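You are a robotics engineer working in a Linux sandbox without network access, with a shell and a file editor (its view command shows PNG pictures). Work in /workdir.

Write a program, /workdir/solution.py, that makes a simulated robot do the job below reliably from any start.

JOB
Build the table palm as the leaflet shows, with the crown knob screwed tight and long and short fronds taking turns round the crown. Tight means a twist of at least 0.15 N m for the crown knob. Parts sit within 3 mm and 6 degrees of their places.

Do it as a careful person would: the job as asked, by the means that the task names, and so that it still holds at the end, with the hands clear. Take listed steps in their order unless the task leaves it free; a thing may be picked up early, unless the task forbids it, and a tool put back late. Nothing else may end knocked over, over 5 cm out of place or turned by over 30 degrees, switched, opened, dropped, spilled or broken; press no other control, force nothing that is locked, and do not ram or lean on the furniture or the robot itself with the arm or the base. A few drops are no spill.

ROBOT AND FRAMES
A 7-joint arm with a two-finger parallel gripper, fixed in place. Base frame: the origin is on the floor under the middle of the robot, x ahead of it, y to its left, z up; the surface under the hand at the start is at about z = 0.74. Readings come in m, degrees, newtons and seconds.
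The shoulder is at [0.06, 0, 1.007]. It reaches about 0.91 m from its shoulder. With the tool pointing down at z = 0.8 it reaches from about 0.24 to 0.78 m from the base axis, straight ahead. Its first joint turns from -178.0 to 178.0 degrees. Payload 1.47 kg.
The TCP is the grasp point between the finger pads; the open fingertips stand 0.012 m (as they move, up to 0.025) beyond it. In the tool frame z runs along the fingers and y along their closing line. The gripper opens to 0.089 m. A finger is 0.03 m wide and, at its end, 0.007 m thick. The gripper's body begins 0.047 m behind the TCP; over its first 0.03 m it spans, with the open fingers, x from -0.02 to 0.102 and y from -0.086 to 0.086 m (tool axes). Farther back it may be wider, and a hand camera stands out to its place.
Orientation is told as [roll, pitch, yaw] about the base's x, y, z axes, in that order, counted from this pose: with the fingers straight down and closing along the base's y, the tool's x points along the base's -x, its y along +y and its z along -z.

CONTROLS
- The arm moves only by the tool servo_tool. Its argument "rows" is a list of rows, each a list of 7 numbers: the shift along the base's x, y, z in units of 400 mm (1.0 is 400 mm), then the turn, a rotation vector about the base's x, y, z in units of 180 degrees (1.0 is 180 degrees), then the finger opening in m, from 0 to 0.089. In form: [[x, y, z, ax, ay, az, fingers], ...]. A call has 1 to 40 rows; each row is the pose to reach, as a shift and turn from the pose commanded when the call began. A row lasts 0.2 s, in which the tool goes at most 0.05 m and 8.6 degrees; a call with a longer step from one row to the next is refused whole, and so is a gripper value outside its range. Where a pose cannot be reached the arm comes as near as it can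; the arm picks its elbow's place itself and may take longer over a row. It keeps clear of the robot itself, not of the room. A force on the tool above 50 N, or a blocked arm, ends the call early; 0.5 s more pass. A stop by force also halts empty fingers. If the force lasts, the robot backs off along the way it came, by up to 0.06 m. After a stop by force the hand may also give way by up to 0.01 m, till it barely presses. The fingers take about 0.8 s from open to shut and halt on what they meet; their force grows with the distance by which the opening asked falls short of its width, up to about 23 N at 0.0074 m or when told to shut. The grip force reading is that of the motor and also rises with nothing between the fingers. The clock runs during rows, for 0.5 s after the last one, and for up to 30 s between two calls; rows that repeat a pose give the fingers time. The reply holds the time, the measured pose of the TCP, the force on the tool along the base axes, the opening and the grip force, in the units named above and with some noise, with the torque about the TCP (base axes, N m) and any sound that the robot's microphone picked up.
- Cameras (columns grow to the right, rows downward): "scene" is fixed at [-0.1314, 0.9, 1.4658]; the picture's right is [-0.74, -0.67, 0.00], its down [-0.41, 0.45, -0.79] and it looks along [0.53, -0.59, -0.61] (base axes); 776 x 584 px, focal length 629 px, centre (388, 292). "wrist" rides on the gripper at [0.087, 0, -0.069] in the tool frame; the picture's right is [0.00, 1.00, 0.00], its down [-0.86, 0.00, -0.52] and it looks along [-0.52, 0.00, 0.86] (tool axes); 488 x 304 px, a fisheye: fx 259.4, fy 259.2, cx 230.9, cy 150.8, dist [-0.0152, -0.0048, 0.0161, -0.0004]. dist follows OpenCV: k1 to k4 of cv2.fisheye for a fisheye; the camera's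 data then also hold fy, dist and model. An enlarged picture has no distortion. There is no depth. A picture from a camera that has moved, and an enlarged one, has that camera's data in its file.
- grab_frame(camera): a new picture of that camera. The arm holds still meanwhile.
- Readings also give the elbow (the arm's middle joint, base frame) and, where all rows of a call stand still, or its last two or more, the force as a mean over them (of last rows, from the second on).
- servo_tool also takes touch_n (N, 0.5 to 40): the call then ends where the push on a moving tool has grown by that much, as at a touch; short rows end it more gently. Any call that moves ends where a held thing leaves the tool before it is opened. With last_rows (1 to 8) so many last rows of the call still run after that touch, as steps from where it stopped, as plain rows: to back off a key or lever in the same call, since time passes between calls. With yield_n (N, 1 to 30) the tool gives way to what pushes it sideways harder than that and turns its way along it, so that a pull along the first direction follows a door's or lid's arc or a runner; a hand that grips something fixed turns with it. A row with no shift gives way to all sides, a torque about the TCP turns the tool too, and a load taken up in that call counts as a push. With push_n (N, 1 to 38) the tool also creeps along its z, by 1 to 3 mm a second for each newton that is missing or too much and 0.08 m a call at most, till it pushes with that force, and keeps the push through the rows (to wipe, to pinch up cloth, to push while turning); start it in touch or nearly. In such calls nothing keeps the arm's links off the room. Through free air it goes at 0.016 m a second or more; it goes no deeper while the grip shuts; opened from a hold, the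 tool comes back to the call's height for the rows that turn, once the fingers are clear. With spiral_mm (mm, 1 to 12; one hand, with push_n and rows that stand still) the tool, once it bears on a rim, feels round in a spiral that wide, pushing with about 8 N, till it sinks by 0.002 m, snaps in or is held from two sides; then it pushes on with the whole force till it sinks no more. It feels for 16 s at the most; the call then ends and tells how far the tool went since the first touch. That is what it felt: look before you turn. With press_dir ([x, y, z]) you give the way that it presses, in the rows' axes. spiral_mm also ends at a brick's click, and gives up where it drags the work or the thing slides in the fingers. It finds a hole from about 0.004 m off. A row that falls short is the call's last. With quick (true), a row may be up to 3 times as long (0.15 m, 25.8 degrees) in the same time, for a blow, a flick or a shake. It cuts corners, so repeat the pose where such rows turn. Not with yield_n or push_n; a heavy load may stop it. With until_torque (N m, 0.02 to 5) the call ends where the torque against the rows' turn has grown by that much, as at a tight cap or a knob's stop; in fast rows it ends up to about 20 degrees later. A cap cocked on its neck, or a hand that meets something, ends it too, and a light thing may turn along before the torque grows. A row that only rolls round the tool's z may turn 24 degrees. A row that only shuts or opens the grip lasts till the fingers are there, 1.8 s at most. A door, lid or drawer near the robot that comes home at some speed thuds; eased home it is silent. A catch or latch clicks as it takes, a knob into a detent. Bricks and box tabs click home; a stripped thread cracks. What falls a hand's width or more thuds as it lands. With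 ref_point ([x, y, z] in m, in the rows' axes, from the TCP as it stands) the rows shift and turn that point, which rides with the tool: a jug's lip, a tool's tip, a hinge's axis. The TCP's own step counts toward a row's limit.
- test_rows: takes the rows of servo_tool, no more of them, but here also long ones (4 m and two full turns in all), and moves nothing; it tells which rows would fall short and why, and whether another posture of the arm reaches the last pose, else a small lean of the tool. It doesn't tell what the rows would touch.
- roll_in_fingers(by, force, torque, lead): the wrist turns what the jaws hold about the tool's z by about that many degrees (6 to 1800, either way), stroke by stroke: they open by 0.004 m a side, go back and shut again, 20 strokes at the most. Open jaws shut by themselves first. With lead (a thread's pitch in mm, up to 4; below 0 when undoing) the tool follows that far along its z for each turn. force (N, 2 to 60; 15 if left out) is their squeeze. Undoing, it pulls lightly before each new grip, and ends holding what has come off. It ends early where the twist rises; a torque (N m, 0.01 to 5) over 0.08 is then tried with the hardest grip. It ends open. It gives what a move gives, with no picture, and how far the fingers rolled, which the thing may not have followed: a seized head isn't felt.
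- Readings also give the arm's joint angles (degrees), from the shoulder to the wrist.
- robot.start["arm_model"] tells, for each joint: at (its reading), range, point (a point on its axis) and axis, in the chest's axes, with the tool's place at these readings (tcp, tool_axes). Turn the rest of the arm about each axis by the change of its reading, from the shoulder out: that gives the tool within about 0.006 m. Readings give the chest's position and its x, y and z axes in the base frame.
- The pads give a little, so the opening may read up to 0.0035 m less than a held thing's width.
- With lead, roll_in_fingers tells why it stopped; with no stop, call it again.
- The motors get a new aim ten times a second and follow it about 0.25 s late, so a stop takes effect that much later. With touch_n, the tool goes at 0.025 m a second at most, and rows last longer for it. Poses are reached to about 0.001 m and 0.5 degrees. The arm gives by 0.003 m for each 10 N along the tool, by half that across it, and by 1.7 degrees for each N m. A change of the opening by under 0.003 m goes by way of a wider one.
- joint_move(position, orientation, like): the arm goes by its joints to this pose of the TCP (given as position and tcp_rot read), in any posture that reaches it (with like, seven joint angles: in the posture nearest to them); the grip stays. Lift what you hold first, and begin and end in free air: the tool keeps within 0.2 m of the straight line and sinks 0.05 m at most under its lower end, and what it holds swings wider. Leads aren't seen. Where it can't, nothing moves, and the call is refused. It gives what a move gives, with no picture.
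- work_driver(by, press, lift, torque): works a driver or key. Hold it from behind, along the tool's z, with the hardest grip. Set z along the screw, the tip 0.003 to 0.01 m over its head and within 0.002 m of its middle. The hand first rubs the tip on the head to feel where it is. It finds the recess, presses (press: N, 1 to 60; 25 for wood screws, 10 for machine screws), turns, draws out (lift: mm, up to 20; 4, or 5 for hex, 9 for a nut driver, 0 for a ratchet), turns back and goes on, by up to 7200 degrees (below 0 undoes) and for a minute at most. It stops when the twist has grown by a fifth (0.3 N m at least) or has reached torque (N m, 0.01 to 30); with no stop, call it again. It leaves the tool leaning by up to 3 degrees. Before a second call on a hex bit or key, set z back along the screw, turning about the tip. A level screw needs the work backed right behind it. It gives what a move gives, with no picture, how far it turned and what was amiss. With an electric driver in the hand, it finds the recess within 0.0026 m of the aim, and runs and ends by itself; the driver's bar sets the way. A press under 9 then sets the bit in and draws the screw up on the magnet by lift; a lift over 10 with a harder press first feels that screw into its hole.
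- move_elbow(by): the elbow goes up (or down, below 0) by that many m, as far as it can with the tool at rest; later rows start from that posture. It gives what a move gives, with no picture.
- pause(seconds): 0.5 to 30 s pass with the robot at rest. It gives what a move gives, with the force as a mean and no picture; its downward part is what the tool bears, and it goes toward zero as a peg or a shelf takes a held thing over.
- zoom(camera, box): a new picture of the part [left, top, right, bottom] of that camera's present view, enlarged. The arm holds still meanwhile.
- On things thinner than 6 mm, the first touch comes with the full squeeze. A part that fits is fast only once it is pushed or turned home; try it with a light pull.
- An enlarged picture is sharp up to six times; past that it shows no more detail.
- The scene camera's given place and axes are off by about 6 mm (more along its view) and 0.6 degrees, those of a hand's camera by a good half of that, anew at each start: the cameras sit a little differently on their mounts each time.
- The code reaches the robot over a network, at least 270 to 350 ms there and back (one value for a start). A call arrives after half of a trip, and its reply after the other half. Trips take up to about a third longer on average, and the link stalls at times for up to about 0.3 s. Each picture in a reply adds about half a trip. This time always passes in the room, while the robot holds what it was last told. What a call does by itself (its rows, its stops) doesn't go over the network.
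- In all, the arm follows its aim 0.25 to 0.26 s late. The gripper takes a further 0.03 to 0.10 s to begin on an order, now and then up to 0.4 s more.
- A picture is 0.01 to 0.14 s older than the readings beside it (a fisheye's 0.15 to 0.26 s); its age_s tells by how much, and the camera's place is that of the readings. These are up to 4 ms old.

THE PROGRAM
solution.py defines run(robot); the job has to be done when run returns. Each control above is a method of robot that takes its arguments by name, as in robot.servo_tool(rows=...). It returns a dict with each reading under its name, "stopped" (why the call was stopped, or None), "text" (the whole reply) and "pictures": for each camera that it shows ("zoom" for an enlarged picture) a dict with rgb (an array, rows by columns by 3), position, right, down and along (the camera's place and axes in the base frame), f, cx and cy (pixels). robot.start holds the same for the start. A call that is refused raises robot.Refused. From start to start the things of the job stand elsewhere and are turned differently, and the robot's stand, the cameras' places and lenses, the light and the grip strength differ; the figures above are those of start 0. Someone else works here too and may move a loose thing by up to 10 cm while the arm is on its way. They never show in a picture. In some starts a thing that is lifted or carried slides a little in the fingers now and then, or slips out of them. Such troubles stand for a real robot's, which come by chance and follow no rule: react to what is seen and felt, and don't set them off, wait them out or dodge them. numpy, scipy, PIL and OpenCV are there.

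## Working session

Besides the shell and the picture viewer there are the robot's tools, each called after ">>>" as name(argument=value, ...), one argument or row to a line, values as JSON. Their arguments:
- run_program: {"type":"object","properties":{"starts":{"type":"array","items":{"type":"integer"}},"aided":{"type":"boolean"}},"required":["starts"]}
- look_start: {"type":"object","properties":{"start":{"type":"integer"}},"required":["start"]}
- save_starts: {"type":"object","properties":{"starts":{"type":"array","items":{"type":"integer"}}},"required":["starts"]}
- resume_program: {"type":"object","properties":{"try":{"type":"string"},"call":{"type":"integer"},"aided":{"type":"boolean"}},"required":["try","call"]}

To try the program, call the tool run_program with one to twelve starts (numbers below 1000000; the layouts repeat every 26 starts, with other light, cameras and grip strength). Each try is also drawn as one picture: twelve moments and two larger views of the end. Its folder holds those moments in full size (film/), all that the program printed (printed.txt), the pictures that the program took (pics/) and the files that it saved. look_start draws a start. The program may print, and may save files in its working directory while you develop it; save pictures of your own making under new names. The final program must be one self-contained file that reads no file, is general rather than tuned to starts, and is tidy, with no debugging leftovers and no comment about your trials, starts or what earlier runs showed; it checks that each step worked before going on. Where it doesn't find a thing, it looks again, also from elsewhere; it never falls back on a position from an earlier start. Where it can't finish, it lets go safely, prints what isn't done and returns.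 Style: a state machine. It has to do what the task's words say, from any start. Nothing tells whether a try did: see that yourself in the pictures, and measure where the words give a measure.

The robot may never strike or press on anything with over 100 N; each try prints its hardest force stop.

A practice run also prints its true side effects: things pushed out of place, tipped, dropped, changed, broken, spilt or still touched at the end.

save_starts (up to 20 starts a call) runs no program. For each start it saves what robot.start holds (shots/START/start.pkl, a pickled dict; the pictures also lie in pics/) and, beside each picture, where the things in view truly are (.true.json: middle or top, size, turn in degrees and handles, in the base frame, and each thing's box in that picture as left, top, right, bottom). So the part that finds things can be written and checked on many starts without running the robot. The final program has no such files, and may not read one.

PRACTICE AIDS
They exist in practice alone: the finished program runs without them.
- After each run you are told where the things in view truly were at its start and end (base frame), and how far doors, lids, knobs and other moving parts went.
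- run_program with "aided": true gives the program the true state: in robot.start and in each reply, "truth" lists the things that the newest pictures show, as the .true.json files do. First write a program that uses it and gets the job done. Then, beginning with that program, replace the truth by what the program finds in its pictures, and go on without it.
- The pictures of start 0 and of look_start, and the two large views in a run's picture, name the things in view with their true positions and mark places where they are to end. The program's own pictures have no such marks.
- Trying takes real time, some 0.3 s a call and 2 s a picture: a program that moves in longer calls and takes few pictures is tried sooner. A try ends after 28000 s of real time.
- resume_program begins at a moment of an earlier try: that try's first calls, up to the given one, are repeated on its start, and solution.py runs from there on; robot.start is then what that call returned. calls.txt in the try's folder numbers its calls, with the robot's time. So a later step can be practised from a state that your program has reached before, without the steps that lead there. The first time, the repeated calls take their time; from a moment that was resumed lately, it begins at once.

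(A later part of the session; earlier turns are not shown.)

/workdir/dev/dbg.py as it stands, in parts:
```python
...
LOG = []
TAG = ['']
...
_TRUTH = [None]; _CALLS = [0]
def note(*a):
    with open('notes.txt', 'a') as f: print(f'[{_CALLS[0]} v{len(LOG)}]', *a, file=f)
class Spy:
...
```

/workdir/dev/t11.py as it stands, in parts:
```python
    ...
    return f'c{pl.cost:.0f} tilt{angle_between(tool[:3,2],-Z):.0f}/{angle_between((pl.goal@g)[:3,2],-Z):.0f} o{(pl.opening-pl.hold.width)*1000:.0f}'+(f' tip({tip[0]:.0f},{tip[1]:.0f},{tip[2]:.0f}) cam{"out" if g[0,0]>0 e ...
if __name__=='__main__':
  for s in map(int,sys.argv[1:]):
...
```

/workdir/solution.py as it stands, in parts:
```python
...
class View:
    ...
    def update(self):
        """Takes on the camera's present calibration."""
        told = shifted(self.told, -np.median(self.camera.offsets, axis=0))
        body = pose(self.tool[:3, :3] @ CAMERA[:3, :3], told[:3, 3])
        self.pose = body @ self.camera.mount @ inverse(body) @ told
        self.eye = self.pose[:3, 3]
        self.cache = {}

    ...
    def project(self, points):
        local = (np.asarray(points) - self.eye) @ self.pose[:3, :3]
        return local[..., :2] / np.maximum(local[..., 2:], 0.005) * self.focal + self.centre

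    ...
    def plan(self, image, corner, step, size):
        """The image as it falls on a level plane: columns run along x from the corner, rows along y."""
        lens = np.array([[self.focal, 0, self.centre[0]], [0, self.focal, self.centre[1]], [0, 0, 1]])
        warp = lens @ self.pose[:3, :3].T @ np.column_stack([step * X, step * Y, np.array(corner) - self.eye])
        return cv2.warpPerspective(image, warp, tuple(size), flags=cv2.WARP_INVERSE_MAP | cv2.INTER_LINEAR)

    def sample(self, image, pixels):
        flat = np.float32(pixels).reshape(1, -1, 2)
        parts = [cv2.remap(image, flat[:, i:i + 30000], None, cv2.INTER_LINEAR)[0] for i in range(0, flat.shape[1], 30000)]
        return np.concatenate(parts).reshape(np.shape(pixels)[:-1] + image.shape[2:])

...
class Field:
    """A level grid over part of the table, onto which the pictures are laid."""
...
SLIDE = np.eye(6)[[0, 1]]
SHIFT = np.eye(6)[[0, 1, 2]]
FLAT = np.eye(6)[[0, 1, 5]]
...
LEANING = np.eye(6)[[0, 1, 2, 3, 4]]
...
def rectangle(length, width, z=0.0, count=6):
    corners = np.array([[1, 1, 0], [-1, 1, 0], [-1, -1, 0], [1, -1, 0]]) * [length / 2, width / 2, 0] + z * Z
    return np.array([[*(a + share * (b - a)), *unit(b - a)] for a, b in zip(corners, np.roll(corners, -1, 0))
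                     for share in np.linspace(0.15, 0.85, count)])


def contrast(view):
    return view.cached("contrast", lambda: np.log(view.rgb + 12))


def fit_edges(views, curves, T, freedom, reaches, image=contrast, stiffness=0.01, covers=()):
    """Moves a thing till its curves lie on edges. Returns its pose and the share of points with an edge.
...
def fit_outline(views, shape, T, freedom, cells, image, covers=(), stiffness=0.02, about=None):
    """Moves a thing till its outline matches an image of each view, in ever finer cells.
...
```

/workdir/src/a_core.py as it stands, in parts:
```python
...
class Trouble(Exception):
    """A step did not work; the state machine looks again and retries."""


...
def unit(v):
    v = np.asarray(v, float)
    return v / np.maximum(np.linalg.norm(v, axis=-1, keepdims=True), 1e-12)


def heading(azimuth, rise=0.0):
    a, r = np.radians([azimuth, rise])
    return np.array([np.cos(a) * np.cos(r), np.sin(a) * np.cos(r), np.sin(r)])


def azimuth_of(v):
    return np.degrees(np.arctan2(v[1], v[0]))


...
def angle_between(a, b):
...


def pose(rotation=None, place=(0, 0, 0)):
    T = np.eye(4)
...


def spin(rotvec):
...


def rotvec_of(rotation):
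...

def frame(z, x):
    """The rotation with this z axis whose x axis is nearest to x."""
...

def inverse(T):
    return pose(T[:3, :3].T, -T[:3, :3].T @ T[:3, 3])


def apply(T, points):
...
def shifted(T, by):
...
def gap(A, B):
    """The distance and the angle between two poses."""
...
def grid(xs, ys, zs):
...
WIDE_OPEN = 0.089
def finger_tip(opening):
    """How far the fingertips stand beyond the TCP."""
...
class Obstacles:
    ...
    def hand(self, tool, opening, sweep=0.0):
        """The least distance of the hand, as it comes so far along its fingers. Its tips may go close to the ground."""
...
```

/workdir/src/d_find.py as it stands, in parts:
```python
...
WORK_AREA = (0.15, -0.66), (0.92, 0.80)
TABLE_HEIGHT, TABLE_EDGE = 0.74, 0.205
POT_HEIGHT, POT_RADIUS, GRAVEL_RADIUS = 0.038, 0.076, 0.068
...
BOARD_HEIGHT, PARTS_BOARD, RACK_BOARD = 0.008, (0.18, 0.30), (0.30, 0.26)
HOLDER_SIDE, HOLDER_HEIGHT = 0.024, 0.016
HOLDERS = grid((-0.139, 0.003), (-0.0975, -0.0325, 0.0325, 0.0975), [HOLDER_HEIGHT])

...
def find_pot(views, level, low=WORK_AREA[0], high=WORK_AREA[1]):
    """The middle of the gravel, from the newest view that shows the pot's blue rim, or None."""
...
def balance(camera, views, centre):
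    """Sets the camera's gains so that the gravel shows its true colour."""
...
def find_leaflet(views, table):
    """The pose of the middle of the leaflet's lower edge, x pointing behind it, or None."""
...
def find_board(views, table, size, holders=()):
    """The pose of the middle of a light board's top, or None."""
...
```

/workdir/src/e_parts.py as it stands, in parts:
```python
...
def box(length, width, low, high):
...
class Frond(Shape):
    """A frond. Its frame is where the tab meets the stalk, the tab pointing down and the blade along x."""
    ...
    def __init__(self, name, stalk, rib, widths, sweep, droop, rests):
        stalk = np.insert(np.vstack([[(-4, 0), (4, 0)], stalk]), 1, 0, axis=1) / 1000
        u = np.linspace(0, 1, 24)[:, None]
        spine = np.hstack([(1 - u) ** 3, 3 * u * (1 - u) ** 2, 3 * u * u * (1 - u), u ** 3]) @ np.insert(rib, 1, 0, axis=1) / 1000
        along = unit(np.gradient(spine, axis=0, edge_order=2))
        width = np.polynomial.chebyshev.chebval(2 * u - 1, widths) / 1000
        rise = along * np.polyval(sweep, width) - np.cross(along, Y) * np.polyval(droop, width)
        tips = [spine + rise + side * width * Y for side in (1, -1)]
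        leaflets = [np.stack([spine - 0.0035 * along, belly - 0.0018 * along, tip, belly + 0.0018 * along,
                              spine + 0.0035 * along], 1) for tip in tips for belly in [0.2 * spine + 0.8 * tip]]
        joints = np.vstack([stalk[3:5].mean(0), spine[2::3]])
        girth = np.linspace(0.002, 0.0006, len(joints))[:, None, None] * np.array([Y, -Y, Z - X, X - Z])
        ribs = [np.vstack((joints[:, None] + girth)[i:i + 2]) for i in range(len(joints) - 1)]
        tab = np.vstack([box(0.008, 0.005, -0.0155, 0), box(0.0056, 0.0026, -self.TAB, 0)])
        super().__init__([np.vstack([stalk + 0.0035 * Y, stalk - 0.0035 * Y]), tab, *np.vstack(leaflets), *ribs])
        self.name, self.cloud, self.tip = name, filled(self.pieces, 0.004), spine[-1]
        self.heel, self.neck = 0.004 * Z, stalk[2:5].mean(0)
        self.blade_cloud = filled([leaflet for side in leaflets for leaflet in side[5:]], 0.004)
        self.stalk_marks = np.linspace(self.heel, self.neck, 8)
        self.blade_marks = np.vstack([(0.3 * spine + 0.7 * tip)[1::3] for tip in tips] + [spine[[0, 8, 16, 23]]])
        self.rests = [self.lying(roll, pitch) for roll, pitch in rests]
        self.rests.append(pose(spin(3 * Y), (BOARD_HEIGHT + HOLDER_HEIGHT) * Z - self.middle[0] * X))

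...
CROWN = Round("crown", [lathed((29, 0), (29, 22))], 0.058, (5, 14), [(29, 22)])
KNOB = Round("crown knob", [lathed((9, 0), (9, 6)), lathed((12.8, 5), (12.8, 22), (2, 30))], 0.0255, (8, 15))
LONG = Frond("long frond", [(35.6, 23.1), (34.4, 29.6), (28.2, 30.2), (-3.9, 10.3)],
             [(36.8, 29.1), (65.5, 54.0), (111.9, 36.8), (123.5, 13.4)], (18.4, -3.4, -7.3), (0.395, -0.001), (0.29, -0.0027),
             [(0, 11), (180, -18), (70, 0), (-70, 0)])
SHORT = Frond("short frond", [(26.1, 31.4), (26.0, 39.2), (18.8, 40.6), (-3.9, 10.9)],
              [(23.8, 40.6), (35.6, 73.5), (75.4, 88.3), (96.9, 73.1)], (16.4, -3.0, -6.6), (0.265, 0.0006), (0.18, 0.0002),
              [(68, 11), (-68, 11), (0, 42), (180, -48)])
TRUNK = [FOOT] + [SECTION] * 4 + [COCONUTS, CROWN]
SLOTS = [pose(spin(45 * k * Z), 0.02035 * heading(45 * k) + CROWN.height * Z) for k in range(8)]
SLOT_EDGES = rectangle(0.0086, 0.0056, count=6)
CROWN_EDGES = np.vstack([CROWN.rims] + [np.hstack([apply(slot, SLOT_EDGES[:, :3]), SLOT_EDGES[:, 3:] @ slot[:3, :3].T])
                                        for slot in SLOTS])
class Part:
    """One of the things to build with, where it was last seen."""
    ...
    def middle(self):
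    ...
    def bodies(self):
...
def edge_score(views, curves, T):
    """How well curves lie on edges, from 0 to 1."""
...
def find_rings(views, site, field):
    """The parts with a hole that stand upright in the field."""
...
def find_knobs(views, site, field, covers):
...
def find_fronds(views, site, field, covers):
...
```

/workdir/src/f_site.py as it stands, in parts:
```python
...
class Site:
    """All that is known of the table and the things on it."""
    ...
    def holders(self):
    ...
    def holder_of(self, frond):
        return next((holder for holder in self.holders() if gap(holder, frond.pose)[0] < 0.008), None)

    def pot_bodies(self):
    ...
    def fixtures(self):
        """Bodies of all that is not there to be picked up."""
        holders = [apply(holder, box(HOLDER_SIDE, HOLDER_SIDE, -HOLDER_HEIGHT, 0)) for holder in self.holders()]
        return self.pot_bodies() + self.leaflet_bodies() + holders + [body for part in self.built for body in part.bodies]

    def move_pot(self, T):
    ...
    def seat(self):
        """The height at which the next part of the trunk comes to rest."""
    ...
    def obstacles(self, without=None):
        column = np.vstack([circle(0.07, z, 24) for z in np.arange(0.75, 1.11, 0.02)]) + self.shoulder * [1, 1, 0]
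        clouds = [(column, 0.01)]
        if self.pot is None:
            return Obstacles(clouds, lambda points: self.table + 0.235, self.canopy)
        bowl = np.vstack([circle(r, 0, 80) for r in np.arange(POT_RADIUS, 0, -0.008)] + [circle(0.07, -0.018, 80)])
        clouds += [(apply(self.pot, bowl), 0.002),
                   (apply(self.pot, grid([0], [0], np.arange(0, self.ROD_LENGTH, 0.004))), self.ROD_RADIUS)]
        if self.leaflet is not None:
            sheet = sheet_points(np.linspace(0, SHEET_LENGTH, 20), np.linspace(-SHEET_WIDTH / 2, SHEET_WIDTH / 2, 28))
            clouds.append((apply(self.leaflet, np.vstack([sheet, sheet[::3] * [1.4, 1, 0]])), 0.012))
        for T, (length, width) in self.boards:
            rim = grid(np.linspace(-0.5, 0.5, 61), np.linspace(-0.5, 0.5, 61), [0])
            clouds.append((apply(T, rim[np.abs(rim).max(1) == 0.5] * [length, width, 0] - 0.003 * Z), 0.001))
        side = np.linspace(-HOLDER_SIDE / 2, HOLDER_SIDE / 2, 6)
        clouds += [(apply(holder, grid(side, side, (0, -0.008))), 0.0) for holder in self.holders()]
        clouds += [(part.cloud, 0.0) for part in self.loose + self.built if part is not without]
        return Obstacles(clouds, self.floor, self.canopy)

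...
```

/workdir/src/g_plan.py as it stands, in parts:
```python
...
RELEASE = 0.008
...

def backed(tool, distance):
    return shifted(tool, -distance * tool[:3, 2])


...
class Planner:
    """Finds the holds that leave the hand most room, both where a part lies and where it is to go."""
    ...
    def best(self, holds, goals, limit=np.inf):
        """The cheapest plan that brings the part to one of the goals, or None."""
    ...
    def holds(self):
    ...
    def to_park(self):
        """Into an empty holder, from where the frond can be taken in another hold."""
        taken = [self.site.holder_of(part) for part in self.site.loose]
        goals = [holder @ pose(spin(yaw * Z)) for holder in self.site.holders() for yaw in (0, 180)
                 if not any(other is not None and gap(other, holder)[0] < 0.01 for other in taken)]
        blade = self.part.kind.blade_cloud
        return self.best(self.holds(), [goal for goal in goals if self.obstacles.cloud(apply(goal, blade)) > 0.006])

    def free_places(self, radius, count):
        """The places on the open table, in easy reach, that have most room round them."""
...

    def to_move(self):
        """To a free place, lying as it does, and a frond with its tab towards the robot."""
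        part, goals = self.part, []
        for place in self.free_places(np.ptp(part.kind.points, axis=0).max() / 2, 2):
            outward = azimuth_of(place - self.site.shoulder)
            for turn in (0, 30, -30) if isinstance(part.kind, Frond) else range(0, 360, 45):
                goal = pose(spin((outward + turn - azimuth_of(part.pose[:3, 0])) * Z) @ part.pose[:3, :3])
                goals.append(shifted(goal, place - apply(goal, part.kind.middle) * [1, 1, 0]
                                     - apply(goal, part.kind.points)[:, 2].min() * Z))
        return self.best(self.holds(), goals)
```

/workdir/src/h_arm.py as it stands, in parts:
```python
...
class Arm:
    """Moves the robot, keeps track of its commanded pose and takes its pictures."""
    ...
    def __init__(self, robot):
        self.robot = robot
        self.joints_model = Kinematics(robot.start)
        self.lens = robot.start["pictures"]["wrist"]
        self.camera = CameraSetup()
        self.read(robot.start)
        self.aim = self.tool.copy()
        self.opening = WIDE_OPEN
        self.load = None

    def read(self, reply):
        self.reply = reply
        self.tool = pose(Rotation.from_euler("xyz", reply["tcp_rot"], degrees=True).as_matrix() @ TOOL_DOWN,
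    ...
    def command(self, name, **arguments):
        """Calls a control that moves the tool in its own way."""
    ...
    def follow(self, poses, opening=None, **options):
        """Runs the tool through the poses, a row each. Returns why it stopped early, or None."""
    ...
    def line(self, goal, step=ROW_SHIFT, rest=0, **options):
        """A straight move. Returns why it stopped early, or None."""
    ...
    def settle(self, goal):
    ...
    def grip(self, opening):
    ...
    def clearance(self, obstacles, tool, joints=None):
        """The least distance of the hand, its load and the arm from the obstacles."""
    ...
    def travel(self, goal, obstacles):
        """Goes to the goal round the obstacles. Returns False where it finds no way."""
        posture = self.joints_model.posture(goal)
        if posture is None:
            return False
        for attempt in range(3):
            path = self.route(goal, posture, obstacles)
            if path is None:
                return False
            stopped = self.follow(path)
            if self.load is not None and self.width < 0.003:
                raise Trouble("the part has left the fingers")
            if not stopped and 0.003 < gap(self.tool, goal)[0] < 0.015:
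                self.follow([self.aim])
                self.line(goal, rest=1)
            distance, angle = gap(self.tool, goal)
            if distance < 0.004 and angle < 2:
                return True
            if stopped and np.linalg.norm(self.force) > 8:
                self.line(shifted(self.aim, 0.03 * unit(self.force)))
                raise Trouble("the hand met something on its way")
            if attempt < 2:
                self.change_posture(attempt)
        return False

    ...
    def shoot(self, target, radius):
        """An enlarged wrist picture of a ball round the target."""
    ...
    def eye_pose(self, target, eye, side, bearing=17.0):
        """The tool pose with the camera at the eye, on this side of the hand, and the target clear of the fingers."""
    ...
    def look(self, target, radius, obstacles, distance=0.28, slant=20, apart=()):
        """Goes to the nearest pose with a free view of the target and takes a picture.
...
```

```bash
cd /workdir; python - <<'E'
p='src/d_find.py'; s=open(p).read()
s=s.replace("HOLDER_SIDE, HOLDER_HEIGHT = 0.024, 0.016\nHOLDERS = grid((-0.139, 0.003),","HOLDER_SIZE, HOLDER_HEIGHT = (0.022, 0.024), 0.016\nHOLDERS = grid((-0.1343, 0.0055),")
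open(p,'w').write(s)
p='src/f_site.py'; s=open(p).read()
s=s.replace("box(HOLDER_SIDE, HOLDER_SIDE, -HOLDER_HEIGHT, 0)","box(*HOLDER_SIZE, -HOLDER_HEIGHT, 0)")
s=s.replace('''        side = np.linspace(-HOLDER_SIDE / 2, HOLDER_SIDE / 2, 6)
        clouds += [(apply(holder, grid(side, side, (0, -0.008))), 0.0) for holder in self.holders()]''','''        block = grid(*(np.linspace(-side / 2, side / 2, 6) for side in HOLDER_SIZE), (0, -0.008))
        clouds += [(apply(holder, block), 0.0) for holder in self.holders()]''')
s=s.replace('''        return next((holder for holder in self.holders() if gap(holder, frond.pose)[0] < 0.008), None)''',
'''        return next((holder for holder in self.holders()
                     if gap(holder, frond.pose)[0] < 0.009 and frond.pose[2, 2] > 0.95), None)''')
open(p,'w').write(s)
p='src/e_parts.py'; s=open(p).read()
s=s.replace("pose(spin(3 * Y), (BOARD_HEIGHT + HOLDER_HEIGHT) * Z - self.middle[0] * X)","pose(spin(3 * Y), (BOARD_HEIGHT + self.TAB) * Z - self.middle[0] * X)")
s=s.replace('''CROWN_EDGES =''','''HOLDER_EDGES = np.vstack([rectangle(*HOLDER_SIZE, count=8), SLOT_EDGES])
CROWN_EDGES =''')
s+='''

def refit(views, part, site):
    """A part's pose from close pictures, with a quality that tells whether it is there at all."""
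    kind, covers = part.kind, site.covers(part)
    if isinstance(kind, Frond):
        found = fit_frond(views, part, site, covers, (0.003, 0.0015, 0.0007))
        return found if found.quality > 0.7 else None
    if kind is KNOB:
        T, overlap, sights = fit_outline(views, kind, part.pose, SHIFT, (0.002, 0.001, 0.0005), brassiness, covers, 0.3)
        return Part(kind, T, overlap) if overlap > 0.75 and sights > 0.4 else None
    T = fit_edges(views, kind.edges, part.pose, SHIFT, (0.004, 0.002), stiffness=0.3)[0]
    T = fit_edges(views, kind.edges, T, LEANING, (0.003, 0.0015, 0.001), stiffness=0.05)[0]
    if angle_between(T[:3, 2], Z) < 5:
        ground = min((site.table, site.table + BOARD_HEIGHT), key=lambda z: abs(z - T[2, 3]))
        T = pose(None, [*apply(T, kind.height * Z)[:2], ground if abs(ground - T[2, 3]) < 0.003 else T[2, 3]])
        T = fit_edges(views, kind.edges, T, SLIDE, (0.002, 0.001))[0]
    quality = edge_score(views, kind.rims, T)
    return Part(kind, T, quality) if quality > 0.65 else None


def fit_crown(views, T, covers, search):
    """The pose of the crown on the trunk from its rim and its slots, or None. search tries every turn of it."""
    if search:
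        T = fit_edges(views, CROWN.rims, T, SLIDE, (0.004, 0.002), covers=covers)[0]

        def lightness(candidate):
            spots = apply(candidate, [slot[:3, 3] + 0.002 * k * slot[:3, 0] for slot in SLOTS for k in (-1, 0, 1)])
            return sum(view.sample(contrast(view), view.project(spots))[:, 1].sum() for view in views)
        T = min((pose(spin(yaw * Z), T[:3, 3]) for yaw in range(45)), key=lightness)
    T, support = fit_edges(views, CROWN_EDGES, T, FLAT, (0.002, 0.001, 0.0007), stiffness=0.05, covers=covers)
    return T if support > 0.45 else None
'''
open(p,'w').write(s)

p='src/a_core.py'; s=open(p).read()
s=s.replace('''    """A step did not work; the state machine looks again and retries."""
''','''    """A step did not work; the state machine retries it."""


class Lost(Trouble):
    """Something is not where it was; the state machine looks over the whole table again."""
''')
open(p,'w').write(s)

p='src/g_plan.py'; s=open(p).read()
s=s.replace('''        goals = [holder @ pose(spin(yaw * Z)) for holder''','''        goals = [holder @ pose(spin(yaw * Z), (Frond.TAB - HOLDER_HEIGHT) * Z) for holder''')
s=s.replace('''    def to_move(self):''','''    def to_turn_over(self):
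        """Onto the tip of its blade at a free place, from where it can be laid down on its belly."""
        kind, goals = self.part.kind, []
        for place, yaw in itertools.product(self.free_places(0.08, 2), range(0, 360, 30)):
            goals.append(on_tip(kind, place + 0.04 * heading(yaw), yaw, kind.belly_pitch + 64))
        return self.best(self.holds(), goals)

    def to_move(self):''')
s=s.replace('''def backed(tool, distance):''','''def on_tip(kind, place, yaw, pitch):
    """A frond with the tip of its blade on this place."""
    turn = spin(yaw * Z) @ spin(pitch * Y)
    return pose(turn, place - (turn @ kind.tip) * [1, 1, 0] - (kind.blade_cloud @ turn[2]).min() * Z)


def backed(tool, distance):''')
open(p,'w').write(s)
p='src/e_parts.py'; s=open(p).read()
s=s.replace('''        self.rests = [self.lying''','''        self.belly_pitch = dict(rests)[0]
        self.rests = [self.lying''')
open(p,'w').write(s)

p='src/h_arm.py'; s=open(p).read()
s=s.replace('''            stopped = self.follow(path)
            if self.load is not None and self.width < 0.003:
                raise Trouble("the part has left the fingers")
''','''            stopped = self.follow(path)
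''')
s=s.replace('''        self.aim = self.tool.copy()
        return self.reply
''','''        self.aim = self.tool.copy()
        if self.load is not None and (self.width < 0.003 or "held thing left" in (self.reply["stopped"] or "")):
            self.load = None
            raise Lost("the part has slipped out of the fingers")
        return self.reply
''')
open(p,'w').write(s)
E
cat > src/i_job.py <<'E'


# ---------------------------------------------------------------- the job

class Job:
    """The state machine. Each state is a method that returns the next one, or None at the end."""
    STEPS = TRUNK + [KNOB] + [LONG] * 4 + [SHORT] * 4
    TIGHT = 0.25

    def __init__(self, robot):
        self.arm = Arm(robot)
        self.site = Site(TABLE_HEIGHT, self.arm.joints_model.shoulder)
        self.calibrated = False
        self.views, self.failed_holds, self.passed_over = [], [], []
        self.part = self.plan = self.deliver = self.in_hand = None
        self.surveys = self.setbacks = 0

    def run(self):
        state = self.survey
        while state is not None:
            try:
                state = state()
            except Trouble as trouble:
                print(f"{state.__name__}: {trouble}")
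                self.setbacks += 1
                if state == self.give_up:
                    return
                state = self.give_up if self.setbacks > 12 else functools.partial(self.recover, trouble)
                state.__dict__.setdefault("__name__", "recover")

    # ---- getting to know the table

    def survey(self):
        """Takes pictures of the whole table, from other places each time."""
        arm, site = self.arm, self.site
        base, offset = site.shoulder * [1, 1, 0] + site.table * Z, (0, 9, -9)[self.surveys % 3]
        stops = [(azimuth, 0.36, 0.42) for azimuth in (75, 44, 11, -22, -55)]
        stops += [(azimuth, 0.66, 0.58) for azimuth in (-45, -23, -1, 21, 43, 65)]
        if arm.tool[1, 3] < 0:
            stops = stops[4::-1] + stops[:4:-1]
        self.surveys += 1
        self.views, obstacles = [], site.obstacles()
        arm.grip(WIDE_OPEN)
        for azimuth, seen, eye in stops:
            out = heading(azimuth + offset)
            tool = arm.eye_pose(base + seen * out, base + (eye + 0.004 * offset) * out + 0.47 * Z, azimuth + offset, 24)
            if arm.travel(tool, obstacles):
                self.views.append(arm.shoot(base + seen * out, 0.27))
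        self.update_views()
        pot = find_pot(self.views, site.table + POT_HEIGHT)
        if pot is None:
            raise Lost("the pot is not in sight")
        if not self.calibrated:
            site.pot = pot
            return self.calibrate
        pot = fit_pot(self.views, pot, 0.002, site.covers()[1:])
        if pot is None:
            raise Lost("the pot has not stayed in one place")
        site.move_pot(pot)
        return self.map_table

    def update_views(self):
        for view in self.views:
            view.update()

    def calibrate(self):
        """Looks at the gravel from all round, to learn how the camera sits and how high the table is."""
        arm, site = self.arm, self.site
        centre = site.pot[:3, 3]
        balance(arm.camera, self.views, centre)
        self.update_views()
        site.leaflet = find_leaflet(self.views, site.table)
        outward, obstacles, views = azimuth_of(centre - site.shoulder), site.obstacles(), []
        for side, around, slant, distance, bearing in (
                (0, 0, 14, 0.34, 17), (0, 80, 35, 0.34, 17), (90, 90, 28, 0.34, 28), (90, 180, 25, 0.5, 17),
                (0, 180, 18, 0.42, 22), (-90, 180, 25, 0.5, 17), (-90, -90, 28, 0.34, 28), (0, -80, 35, 0.34, 17)):
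            tool = arm.eye_pose(centre, centre + distance * heading(outward + around, 90 - slant), outward + side, bearing)
            if arm.clearance(obstacles, tool) > 0.01 and arm.travel(tool, obstacles):
                views.append(arm.shoot(centre, 0.085))
        for view in views:
            view.update()
        gravel = calibrate(arm.camera, views, centre)
        if gravel is None:
            raise Lost("the pictures of the gravel do not agree")
        site.pot[2, 3], site.table = gravel, gravel - POT_HEIGHT
        balance(arm.camera, views, centre)
        for view in views:
            view.update()
        pot = fit_pot(views, site.pot)
        if pot is None:
            raise Lost("the pot's rim is not in sight")
        site.pot, self.calibrated = pot, True
        self.update_views()
        return self.map_table

    def map_table(self):
        """Finds the boards and the loose parts in the survey's pictures."""
        site, views = self.site, self.views
        site.loose = []
        leaflet, rack = find_leaflet(views, site.table), find_board(views, site.table, RACK_BOARD, HOLDERS)
        site.leaflet = site.leaflet if leaflet is None else leaflet
        site.rack = site.rack if rack is None else rack
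        boards = [(site.rack, RACK_BOARD), (find_board(views, site.table, PARTS_BOARD), PARTS_BOARD)]
        site.boards = [(T, size) for T, size in boards if T is not None]
        site.loose = find_rings(views, site, Field(*WORK_AREA, 0.0015))
        covers = site.covers()
        site.loose += find_knobs(views, site, Field(*WORK_AREA, 0.002), covers)
        site.loose += find_fronds(views, site, Field(*WORK_AREA, 0.004), covers)
        self.passed_over = []
        return self.measure_crown if any(part.kind is KNOB for part in site.built) else self.choose

    def measure_crown(self):
        """Finds how the crown stands and is turned, once the knob holds it."""
        arm, site = self.arm, self.site
        crown, obstacles, views = site.crown(), site.obstacles(), []
        for _ in range(3):
            views.append(arm.look(apply(crown.pose, CROWN.height * Z), 0.05, obstacles, 0.24, 14, views))
        T = fit_crown(views, crown.pose, site.covers(crown), search=True)
        if T is None:
            raise Lost("the crown's slots are not in sight")
        crown.pose = T
        return self.choose

    # ---- picking a part up

    def choose(self):
        """Takes the next step of the leaflet and a part for it, the handiest first."""
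        site = self.site
        if len(site.built) == len(self.STEPS):
            return self.finish
        kind = self.STEPS[len(site.built)]
        parts = [part for part in site.loose if part.kind is kind and part not in self.passed_over]
        if not parts:
            raise Lost(f"no {kind.name} is in sight and in reach")
        self.part = min(parts, key=lambda part: np.linalg.norm(part.middle - self.arm.tool[:3, 3]) - 3 * part.pose[2, 2]
                        - (site.holder_of(part) is not None))
        return self.inspect

    def inspect(self):
        """Looks closely at the part and plans what to do with it."""
        arm, site, part = self.arm, self.site, self.part
        obstacles, self.views = site.obstacles(), []
        for _ in range(2 if isinstance(part.kind, Frond) else 1):
            self.views.append(arm.look(part.middle, self.span(part), obstacles, 0.28, 25, self.views))
        self.refine(self.views)
        planner = Planner(arm, site, part, self.failed_holds)
        for plan, self.deliver in self.ways(planner):
            self.plan = plan()
            if self.plan is not None:
                return self.pick
        self.passed_over.append(part)
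        return self.choose

    def ways(self, planner):
        """What can be done with the part, the most direct first: how to plan it and the state that does it."""
        part = self.part
        if part.kind is KNOB:
            ways = [(planner.to_screw, self.screw)]
        elif not isinstance(part.kind, Frond):
            ways = [(planner.to_thread, self.thread)]
        elif part.pose[2, 2] < -0.3:
            ways = [(planner.to_turn_over, self.turn_over)]
        elif abs(part.pose[2, 1]) > 0.7:
            ways = [(planner.to_park, self.park)]
        else:
            ways = [(planner.to_plant, self.plant), (planner.to_park, self.park)]
        return ways + [(planner.to_move, self.set_down)]

    @staticmethod
    def span(part):
        return np.linalg.norm(np.ptp(part.kind.points, axis=0)) / 2 + 0.012

    def refine(self, views):
        found = refit(views, self.part, self.site)
        if found is None:
            raise Lost(f"the {self.part.kind.name} is not where it was")
        self.part.pose = found.pose

    def pick(self):
        """Checks once more that the part is still there, grips it and lifts it."""
        arm, site, part, hold = self.arm, self.site, self.part, self.plan.hold
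        self.failed_holds.append(part.pose @ hold.grasp)
        arm.opening = self.plan.opening
        if not arm.travel(backed(part.pose @ hold.grasp, Planner.APPROACH), site.obstacles()):
            raise Trouble(f"there is no way to the {part.kind.name}")
        view = arm.shoot(part.middle, self.span(part))
        if not still_there(view, part, site):
            raise Lost(f"the {part.kind.name} has been moved")
        self.refine(self.views + [view])
        tool = part.pose @ hold.grasp
        arm.line(backed(tool, 0.04))
        if arm.line(tool, step=0.005, touch_n=4) and gap(arm.tool, tool)[0] > 0.002:
            arm.line(backed(tool, Planner.APPROACH))
            raise Trouble(f"the fingers met something before the {part.kind.name}")
        arm.settle(tool)
        self.in_hand = inverse(arm.tool) @ part.pose
        self.in_hand[1, 3] = inverse(hold.grasp)[1, 3]
        arm.grip(0.0)
        if not -0.004 < arm.width - hold.width < 0.006 or arm.width < 0.004:
            arm.grip(self.plan.opening)
            arm.line(backed(tool, Planner.APPROACH))
            raise Trouble(f"the fingers have no proper hold of the {part.kind.name}")
        site.loose.remove(part)
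        arm.load = apply(self.in_hand, part.kind.cloud)
        arm.line(shifted(arm.aim, 0.024 * Z), step=0.008)
        arm.line(shifted(arm.aim, 0.025 * Z))
        return self.deliver

    # ---- carrying and letting go

    def tool_for(self, goal):
        return goal @ inverse(self.in_hand)

    def carry(self, goal, above):
        if not self.arm.travel(shifted(self.tool_for(goal), above * Z), self.site.obstacles()):
            raise Trouble(f"there is no way to where the {self.part.kind.name} is to go")

    def load_bodies(self):
        return self.part.kind.bodies(self.arm.tool @ self.in_hand)

    def check_load(self):
        """Looks how the part really sits in the fingers."""
        arm = self.arm
        held = Part(self.part.kind, arm.tool @ self.in_hand)
        view = arm.shoot(held.middle, self.span(held))
        self.in_hand = inverse(arm.tool) @ fit_in_hand(view, held, self.site)
        arm.load = apply(self.in_hand, held.kind.cloud)

    def check_pot(self):
        """Makes sure that the pot still stands where it did, and takes its place afresh."""
        arm, site = self.arm, self.site
        view = arm.shoot(site.pot[:3, 3], 0.09)
        pot = fit_pot([view], site.pot, covers=self.load_bodies() + site.covers()[1:])
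        if pot is None:
            raise Lost("the pot is not where it was")
        site.move_pot(pot)

    def lower_onto(self, tool, touch, spiral):
        """Lowers the load to this pose of the tool, feeling round for the hole if it catches on a rim."""
        arm = self.arm
        for attempt in range(3):
            if not arm.line(tool, step=0.004, touch_n=touch) or arm.tool[2, 3] - tool[2, 3] < 0.004:
                return
            arm.follow([arm.aim] * 2, push_n=6, spiral_mm=spiral + attempt, press_dir=[0, 0, -1])
            tool = pose(arm.aim[:3, :3], [*arm.aim[:2, 3], tool[2, 3]])
        arm.line(shifted(arm.aim, 0.03 * Z), step=0.01)
        raise Trouble(f"the {self.part.kind.name} does not go in")

    def let_go(self, spare, away):
        """Opens the fingers and draws the hand away. The part keeps the pose in which it was held."""
        arm = self.arm
        self.part.pose, arm.load = arm.tool @ self.in_hand, None
        arm.grip(arm.width + spare)
        arm.line(shifted(arm.aim, 0.02 * unit(away)), step=0.01)
        arm.line(shifted(arm.aim, away - 0.02 * unit(away)))

    def step_done(self, T):
        self.part.pose = T
        self.site.built.append(self.part)
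        self.failed_holds, self.passed_over, self.setbacks = [], [], 0

    # ---- the steps of the leaflet

    def thread(self):
        """Leads a part of the trunk down the rod, as far as the hand has room."""
        arm, site = self.arm, self.site
        self.carry(self.plan.goal, 0.025)
        self.check_load()
        self.check_pot()
        goal = upright(arm.tool @ self.in_hand, site.pot[:3, 3] + Site.ROD_LENGTH * Z)
        above, obstacles = self.tool_for(goal), site.obstacles()
        arm.line(shifted(above, 0.005 * Z))
        arm.settle(shifted(above, 0.005 * Z))
        depths = np.arange(goal[2, 3] - site.seat(), 0, -0.002)
        depth = next((d for d in depths if obstacles.hand(shifted(above, -d * Z), arm.width) > 0.005), 0.03)
        self.lower_onto(shifted(above, -depth * Z), touch=3, spiral=3)
        self.let_go(0.014, (depth + 0.045) * Z)
        return self.check_trunk

    def check_trunk(self):
        """Sees that the part has come to rest on the one before."""
        arm, site, kind = self.arm, self.site, self.part.kind
        seated = pose(self.part.pose[:3, :3], [*site.pot[:2, 3], site.seat()])
        seated, top, views = upright(seated, seated[:3, 3]), apply(seated, kind.height * Z), []
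        for attempt in range(3):
            views.append(arm.look(top, 0.05, site.obstacles(), 0.28, 35, views) if attempt else arm.shoot(top, 0.05))
            T = fit_edges(views, kind.rims, seated, SHIFT, (0.002, 0.001), stiffness=np.array([2, 2, 0.05]))[0]
            if gap(T, seated)[0] < 0.0025 and edge_score(views, kind.rims, T) > 0.65:
                self.step_done(seated)
                return self.choose
        raise Lost(f"the {kind.name} is not seen on the trunk")

    def screw(self):
        """Sets the knob on the stud and turns it till it is tight."""
        arm, site = self.arm, self.site
        self.carry(self.plan.goal, 0.025)
        self.check_load()
        self.check_pot()
        goal = upright(arm.tool @ self.in_hand, site.pot[:3, 3] + Site.ROD_LENGTH * Z)
        above = self.tool_for(goal)
        arm.line(shifted(above, 0.004 * Z))
        arm.settle(shifted(above, 0.004 * Z))
        self.lower_onto(shifted(above, -0.008 * Z), touch=2, spiral=3)
        self.part.pose, arm.load = arm.tool @ self.in_hand, None
        return self.tighten

    def tighten(self):
        arm, site = self.arm, self.site
        for _ in range(6):
            if "twist" in (arm.command("roll_in_fingers", by=900, force=20, torque=self.TIGHT, lead=1)["stopped"] or ""):
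                break
        else:
            raise Trouble("the knob does not come tight")
        arm.opening = arm.width
        arm.grip(KNOB.width + 0.02)
        arm.line(shifted(arm.aim, 0.07 * Z))
        seated = pose(None, [*site.pot[:2, 3], site.seat()])
        views = [arm.look(apply(seated, KNOB.middle), 0.04, site.obstacles(), 0.24, 50)]
        T, overlap, _ = fit_outline(views, KNOB, seated, SHIFT, (0.002, 0.001, 0.0005), brassiness, (), np.array([3, 3, 0.02]))
        if overlap < 0.7 or abs(T[2, 3] - seated[2, 3]) > 0.0025:
            raise Lost("the knob is not seen down on the crown")
        self.step_done(seated)
        return self.measure_crown

    def push_home(self, goal, force):
        """Sets the tab of the frond in the hand into a slot."""
        arm = self.arm
        tool = self.tool_for(goal)
        arm.line(shifted(tool, (Frond.TAB + 0.003) * Z))
        arm.settle(shifted(tool, (Frond.TAB + 0.003) * Z))
        self.lower_onto(shifted(tool, -0.002 * Z), touch=force, spiral=3)
        if not arm.reply["stopped"]:
            arm.line(shifted(arm.aim, -0.004 * Z), step=0.002, touch_n=force)
        if not arm.reply["stopped"] and arm.force[2] < 3:
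            arm.line(shifted(arm.aim, 0.04 * Z))
            raise Lost("the tab has met no slot")
        self.let_go(RELEASE, -Planner.APPROACH * arm.aim[:3, 2])

    def plant(self):
        """Pushes a frond into its slot in the crown."""
        arm, site = self.arm, self.site
        self.carry(self.plan.goal, 0.06)
        self.check_load()
        self.push_home(self.plan.goal, 10)
        return self.check_frond

    def check_frond(self):
        """Sees that the frond stands home in a slot that is meant for it."""
        arm, site, frond = self.arm, self.site, self.part
        site.loose.append(frond)
        obstacles, views = site.obstacles(), []
        for _ in range(2):
            views.append(arm.look(frond.middle, self.span(frond), obstacles, 0.26, 35, views))
        found = fit_frond(views, frond, site, site.covers(frond), (0.003, 0.0015, 0.0007))
        distance, angle = gap(found.pose, self.plan.goal)
        if found.quality < 0.6 or distance > 0.003 or angle > 6:
            raise Lost(f"the {frond.kind.name} is not seen home in its slot")
        site.loose.remove(frond)
        self.step_done(self.plan.goal)
        return self.choose

    # ---- bringing a part to where it can be used

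    def park(self):
        """Stands a frond in an empty holder."""
        arm, site = self.arm, self.site
        self.carry(self.plan.goal, 0.05)
        self.check_load()
        self.push_home(self.plan.goal, 5)
        self.part.pose = self.plan.goal
        site.loose.append(self.part)
        return self.inspect

    def set_down(self):
        arm = self.arm
        self.carry(self.plan.goal, 0.04)
        arm.line(shifted(self.tool_for(self.plan.goal), 0.012 * Z))
        arm.line(shifted(arm.aim, -0.018 * Z), step=0.004, touch_n=2)
        self.let_go(0.012, -Planner.APPROACH * arm.aim[:3, 2])
        self.site.loose.append(self.part)
        return self.inspect

    def turn_over(self):
        """Stands a frond on the tip of its blade and lets it swing in a light grip till it lies on its belly."""
        arm, kind, goal = self.arm, self.part.kind, self.plan.goal
        self.carry(goal, 0.03)
        arm.line(shifted(self.tool_for(goal), -0.008 * Z), step=0.004, touch_n=1.2)
        arm.grip(arm.width - 0.002)
        start, yaw = arm.aim.copy(), azimuth_of(goal[:3, 1]) - 90
        tip = apply(start @ self.in_hand, kind.tip) * [1, 1, 0] + apply(goal, kind.blade_cloud)[:, 2].min() * Z
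        pivot = (kind.heel + kind.neck) / 2
        on_pads = apply(self.in_hand, pivot)
        lean = rotvec_of(frame(-Z, start[:3, 1]) @ frame(start[:3, 2], start[:3, 1]).T)
        path = []
        for share in np.linspace(0, 1, 21)[1:]:
            frond = on_tip(kind, tip - 0.02 * share * heading(yaw), yaw, kind.belly_pitch + 64 - 56 * share)
            turn = spin(0.7 * share * lean) @ start[:3, :3]
            path.append(pose(turn, apply(frond, pivot) - turn @ on_pads))
        arm.follow(path)
        self.let_go(0.012, Planner.APPROACH * Z)
        self.part.pose = on_tip(kind, tip - 0.02 * heading(yaw), yaw, kind.belly_pitch)
        self.site.loose.append(self.part)
        return self.inspect

    # ---- when something has gone wrong, and the end

    def recover(self, trouble):
        """Puts back what the hand holds, then goes on from the survey or from the choice of a part."""
        arm, site = self.arm, self.site
        if arm.load is not None:
            self.plan.goal = self.part.pose
            holder = site.holder_of(self.part)
            if holder is not None:
                self.plan.goal = upright(self.part.pose, holder[:3, 3] + (Frond.TAB - HOLDER_HEIGHT) * Z)
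            (self.set_down if holder is None else self.park)()
        return self.survey if isinstance(trouble, Lost) or not self.calibrated else self.choose

    def finish(self):
        """Takes the hand well clear of the palm."""
        arm, site = self.arm, self.site
        side = azimuth_of(site.pot[:3, 3] - site.shoulder)
        side -= 45 * np.sign(side)
        arm.travel(pose(frame(-Z, heading(side)), site.shoulder * [1, 1, 0] + 0.38 * heading(side) + (site.table + 0.38) * Z),
                   site.obstacles())
        return None

    def give_up(self):
        left = self.STEPS[len(self.site.built):]
        print("Not done:", ", ".join(kind.name for kind in left))
        if self.arm.load is not None:
            self.arm.line(shifted(self.arm.aim, -0.4 * Z), step=0.005, touch_n=2)
            self.let_go(0.012, 0.06 * Z)
        return None if self.site.pot is None else self.finish


def run(robot):
    Job(robot).run()
E
python - <<'E'
p='/workdir/src/e_parts.py'; s=open(p).read()
s+='''

def still_there(view, part, site):
    """False if the picture shows the part's place, and the part is not in it."""
    kind = part.kind
    if kind in TRUNK:
        T = fit_edges([view], kind.edges, part.pose, SLIDE, (0.003, 0.0015))[0]
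        return edge_score([view], kind.edges, T) > 0.55
    image = brassiness if kind is KNOB else greenness
    _, overlap, sights = fit_outline([view], kind, part.pose, SLIDE, (0.002, 0.001), image, site.covers(part))
    return overlap > 0.55 or sights < 0.15


def fit_in_hand(view, part, site):
    """The pose of a part that may have slid between the pads and turned about their closing line."""
    kind, (across, _, along), none = part.kind, view.tool[:3, :3].T, np.zeros(3)
    closing = view.tool[:3, 1]
    freedom = np.array([[*across, *none], [*along, *none], [*none, *closing], [*closing, *none]])
    if kind in TRUNK:
        T, support = fit_edges([view], kind.edges, part.pose, freedom, (0.004, 0.002, 0.001, 0.0005), stiffness=0.3)
        return T if support > 0.5 else part.pose
    about = apply(inverse(part.pose) @ view.tool, 0.015 * Z)
    image, cells = (brassiness, (0.002, 0.001, 0.0004)) if kind is KNOB else (greenness, (0.003, 0.0015, 0.0006))
    T, overlap, sights = fit_outline([view], kind, part.pose, freedom, cells, image, (), 0.3, about)
    return T if overlap > 0.75 and sights > 0.1 else part.pose
'''
open(p,'w').write(s)
p='/workdir/src/a_core.py'; s=open(p).read()
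s=s.replace('''def inverse(T):''','''def upright(T, place):
    """The pose T set straight by the least turn and brought to this place."""
    axis = np.cross(T[:3, 2], Z)
    return pose(spin(angle_between(T[:3, 2], Z) * unit(axis)) @ T[:3, :3], place)


def inverse(T):''')
open(p,'w').write(s)
p='/workdir/src/i_job.py'; s=open(p).read()
s=s.replace('''            except Trouble as trouble:
                print(f"{state.__name__}: {trouble}")
                self.setbacks += 1
                if state == self.give_up:
                    return
                state = self.give_up if self.setbacks > 12 else functools.partial(self.recover, trouble)
                state.__dict__.setdefault("__name__", "recover")
''','''            except Trouble as trouble:
                print(f"{state.__name__}: {trouble}")
                self.setbacks += 1
                self.must_look |= isinstance(trouble, Lost)
                if state in (self.give_up, self.finish):
                    return
                state = self.give_up if self.setbacks > 12 else self.recover
''')
s=s.replace("        self.calibrated = False\n","        self.calibrated, self.must_look = False, True\n")
s=s.replace("    def recover(self, trouble):","    def recover(self):").replace("return self.survey if isinstance(trouble, Lost) or not self.calibrated else self.choose","return self.survey if self.must_look else self.choose")
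s=s.replace("        self.passed_over = []\n        return self.measure_crown","        self.passed_over, self.must_look = [], False\n        return self.measure_crown")
open(p,'w').write(s)
E
cat > dev/trace.py <<'E'
# ---- tracing of the job (development only)
def _short(T):
    return f"{(T[:3,3]*1000).round(1)} yaw{azimuth_of(T[:3,0]):.0f} tilt{angle_between(T[:3,2],Z):.1f}"
def _truth_near(name, p):
    T = [t for t in (_TRUTH[0] or []) if name.split()[-1] in t['name']]
    if not T: return ''
    t = min(T, key=lambda t: np.linalg.norm(p - t['centre']))
    return f" | truth d{((p - t['centre'])*1000).round(1)} yaw{t['yaw']:.0f} tilt{t['tilt']}"
def _wrap_state(name):
    f = getattr(Job, name)
    def g(self):
        TAG[0] = name; t = _time.process_time()
        note('>>', name, self.part.kind.name if self.part else '', 't', self.arm.reply['time'])
        if name == 'pick':
            h = self.plan.hold; tool = self.part.pose @ h.grasp
            note('   plan', self.deliver.__name__, f'cost {self.plan.cost:.1f} tilt {angle_between(tool[:3,2],-Z):.0f}/{angle_between((self.plan.goal@h.grasp)[:3,2],-Z):.0f} tip', (apply(h.grasp, finger_tip(h.width)*Z)*1000).round(), 'x', h.grasp[:3,0].round(1), 'goal', _short(self.plan.goal))
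        _pk.dump((name, _CALLS[0], len(LOG), self.site.table, self.site.pot, self.site.leaflet, self.site.rack, self.site.boards, [(p.kind.name, p.pose) for p in self.site.loose], [(p.kind.name, p.pose) for p in self.site.built],
                  self.part and (self.part.kind.name, self.part.pose), self.in_hand, self.plan and self.plan.goal), open('states.pkl', 'ab'))
        try: r = f(self)
        except Trouble as e:
            note('!!', name, type(e).__name__, e); raise
        if name == 'map_table':
            note('   map', sorted((p.kind.name.split()[0][:4] + p.kind.name.split()[-1][:2], round(float(p.quality), 2)) for p in self.site.loose), 'cpu', round(_time.process_time() - t))
        if name == 'measure_crown': note('   crown', _short(self.site.crown().pose), _truth_near('slotted', self.site.crown().middle))
        if name == 'pick': note('   width', self.arm.width)
        return r
    g.__name__ = name
    setattr(Job, name, g)
for _n in [n for n, f in vars(Job).items() if callable(f) and getattr(f, '__code__', None) and f.__code__.co_argcount == 1 and n not in ('run', '__init__', 'update_views', 'load_bodies', 'check_load', 'check_pot')]: _wrap_state(_n)
_refit, _inhand, _fit_pot, _fit_frond = refit, fit_in_hand, fit_pot, fit_frond
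def refit(views, part, site):
    r = _refit(views, part, site)
    note('   refit', None if r is None else f'q{r.quality:.2f} moved {gap(r.pose, part.pose)[0]*1000:.1f} ' + _short(r.pose) + _truth_near(r.kind.name, r.middle)); return r
def fit_in_hand(view, part, site):
    T = _inhand(view, part, site); a = inverse(view.tool)
    note('   inhand', 'REJECTED' if T is part.pose else '', (((a @ T)[:3,3] - (a @ part.pose)[:3,3])*1000).round(1), rotvec_of((a @ T)[:3,:3] @ (a @ part.pose)[:3,:3].T).round(1), _truth_near(part.kind.name, apply(T, part.kind.middle))); return T
def fit_pot(views, T, *a, **k):
    r = _fit_pot(views, T, *a, **k)
    if TAG[0] not in ('calibrate',): note('   pot', None if r is None else ((r[:3,3] - T[:3,3])*1000).round(1))
    return r
def fit_frond(views, frond, site, covers, cells, **o):
    r = _fit_frond(views, frond, site, covers, cells, **o)
    if TAG[0] == 'check_frond':
        d = inverse(_JOB[0].plan.goal) @ r.pose
        note('   planted', f'q{r.quality:.2f}', (d[:3,3]*1000).round(1), rotvec_of(d[:3,:3]).round(1), _truth_near(r.kind.name, apply(_JOB[0].plan.goal, r.kind.middle)))
    return r
_JOB = [None]
def run(robot):
    _JOB[0] = Job(Spy(robot)); _JOB[0].run(); note('END', len(_JOB[0].site.built), _JOB[0].arm.reply['time'], 'cpu', round(_time.process_time()))
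E
python dev/build.py dev/dbg.py dev/trace.py; python -m pyflakes solution.py 2>/dev/null | head
```

```text
2104 lines
```

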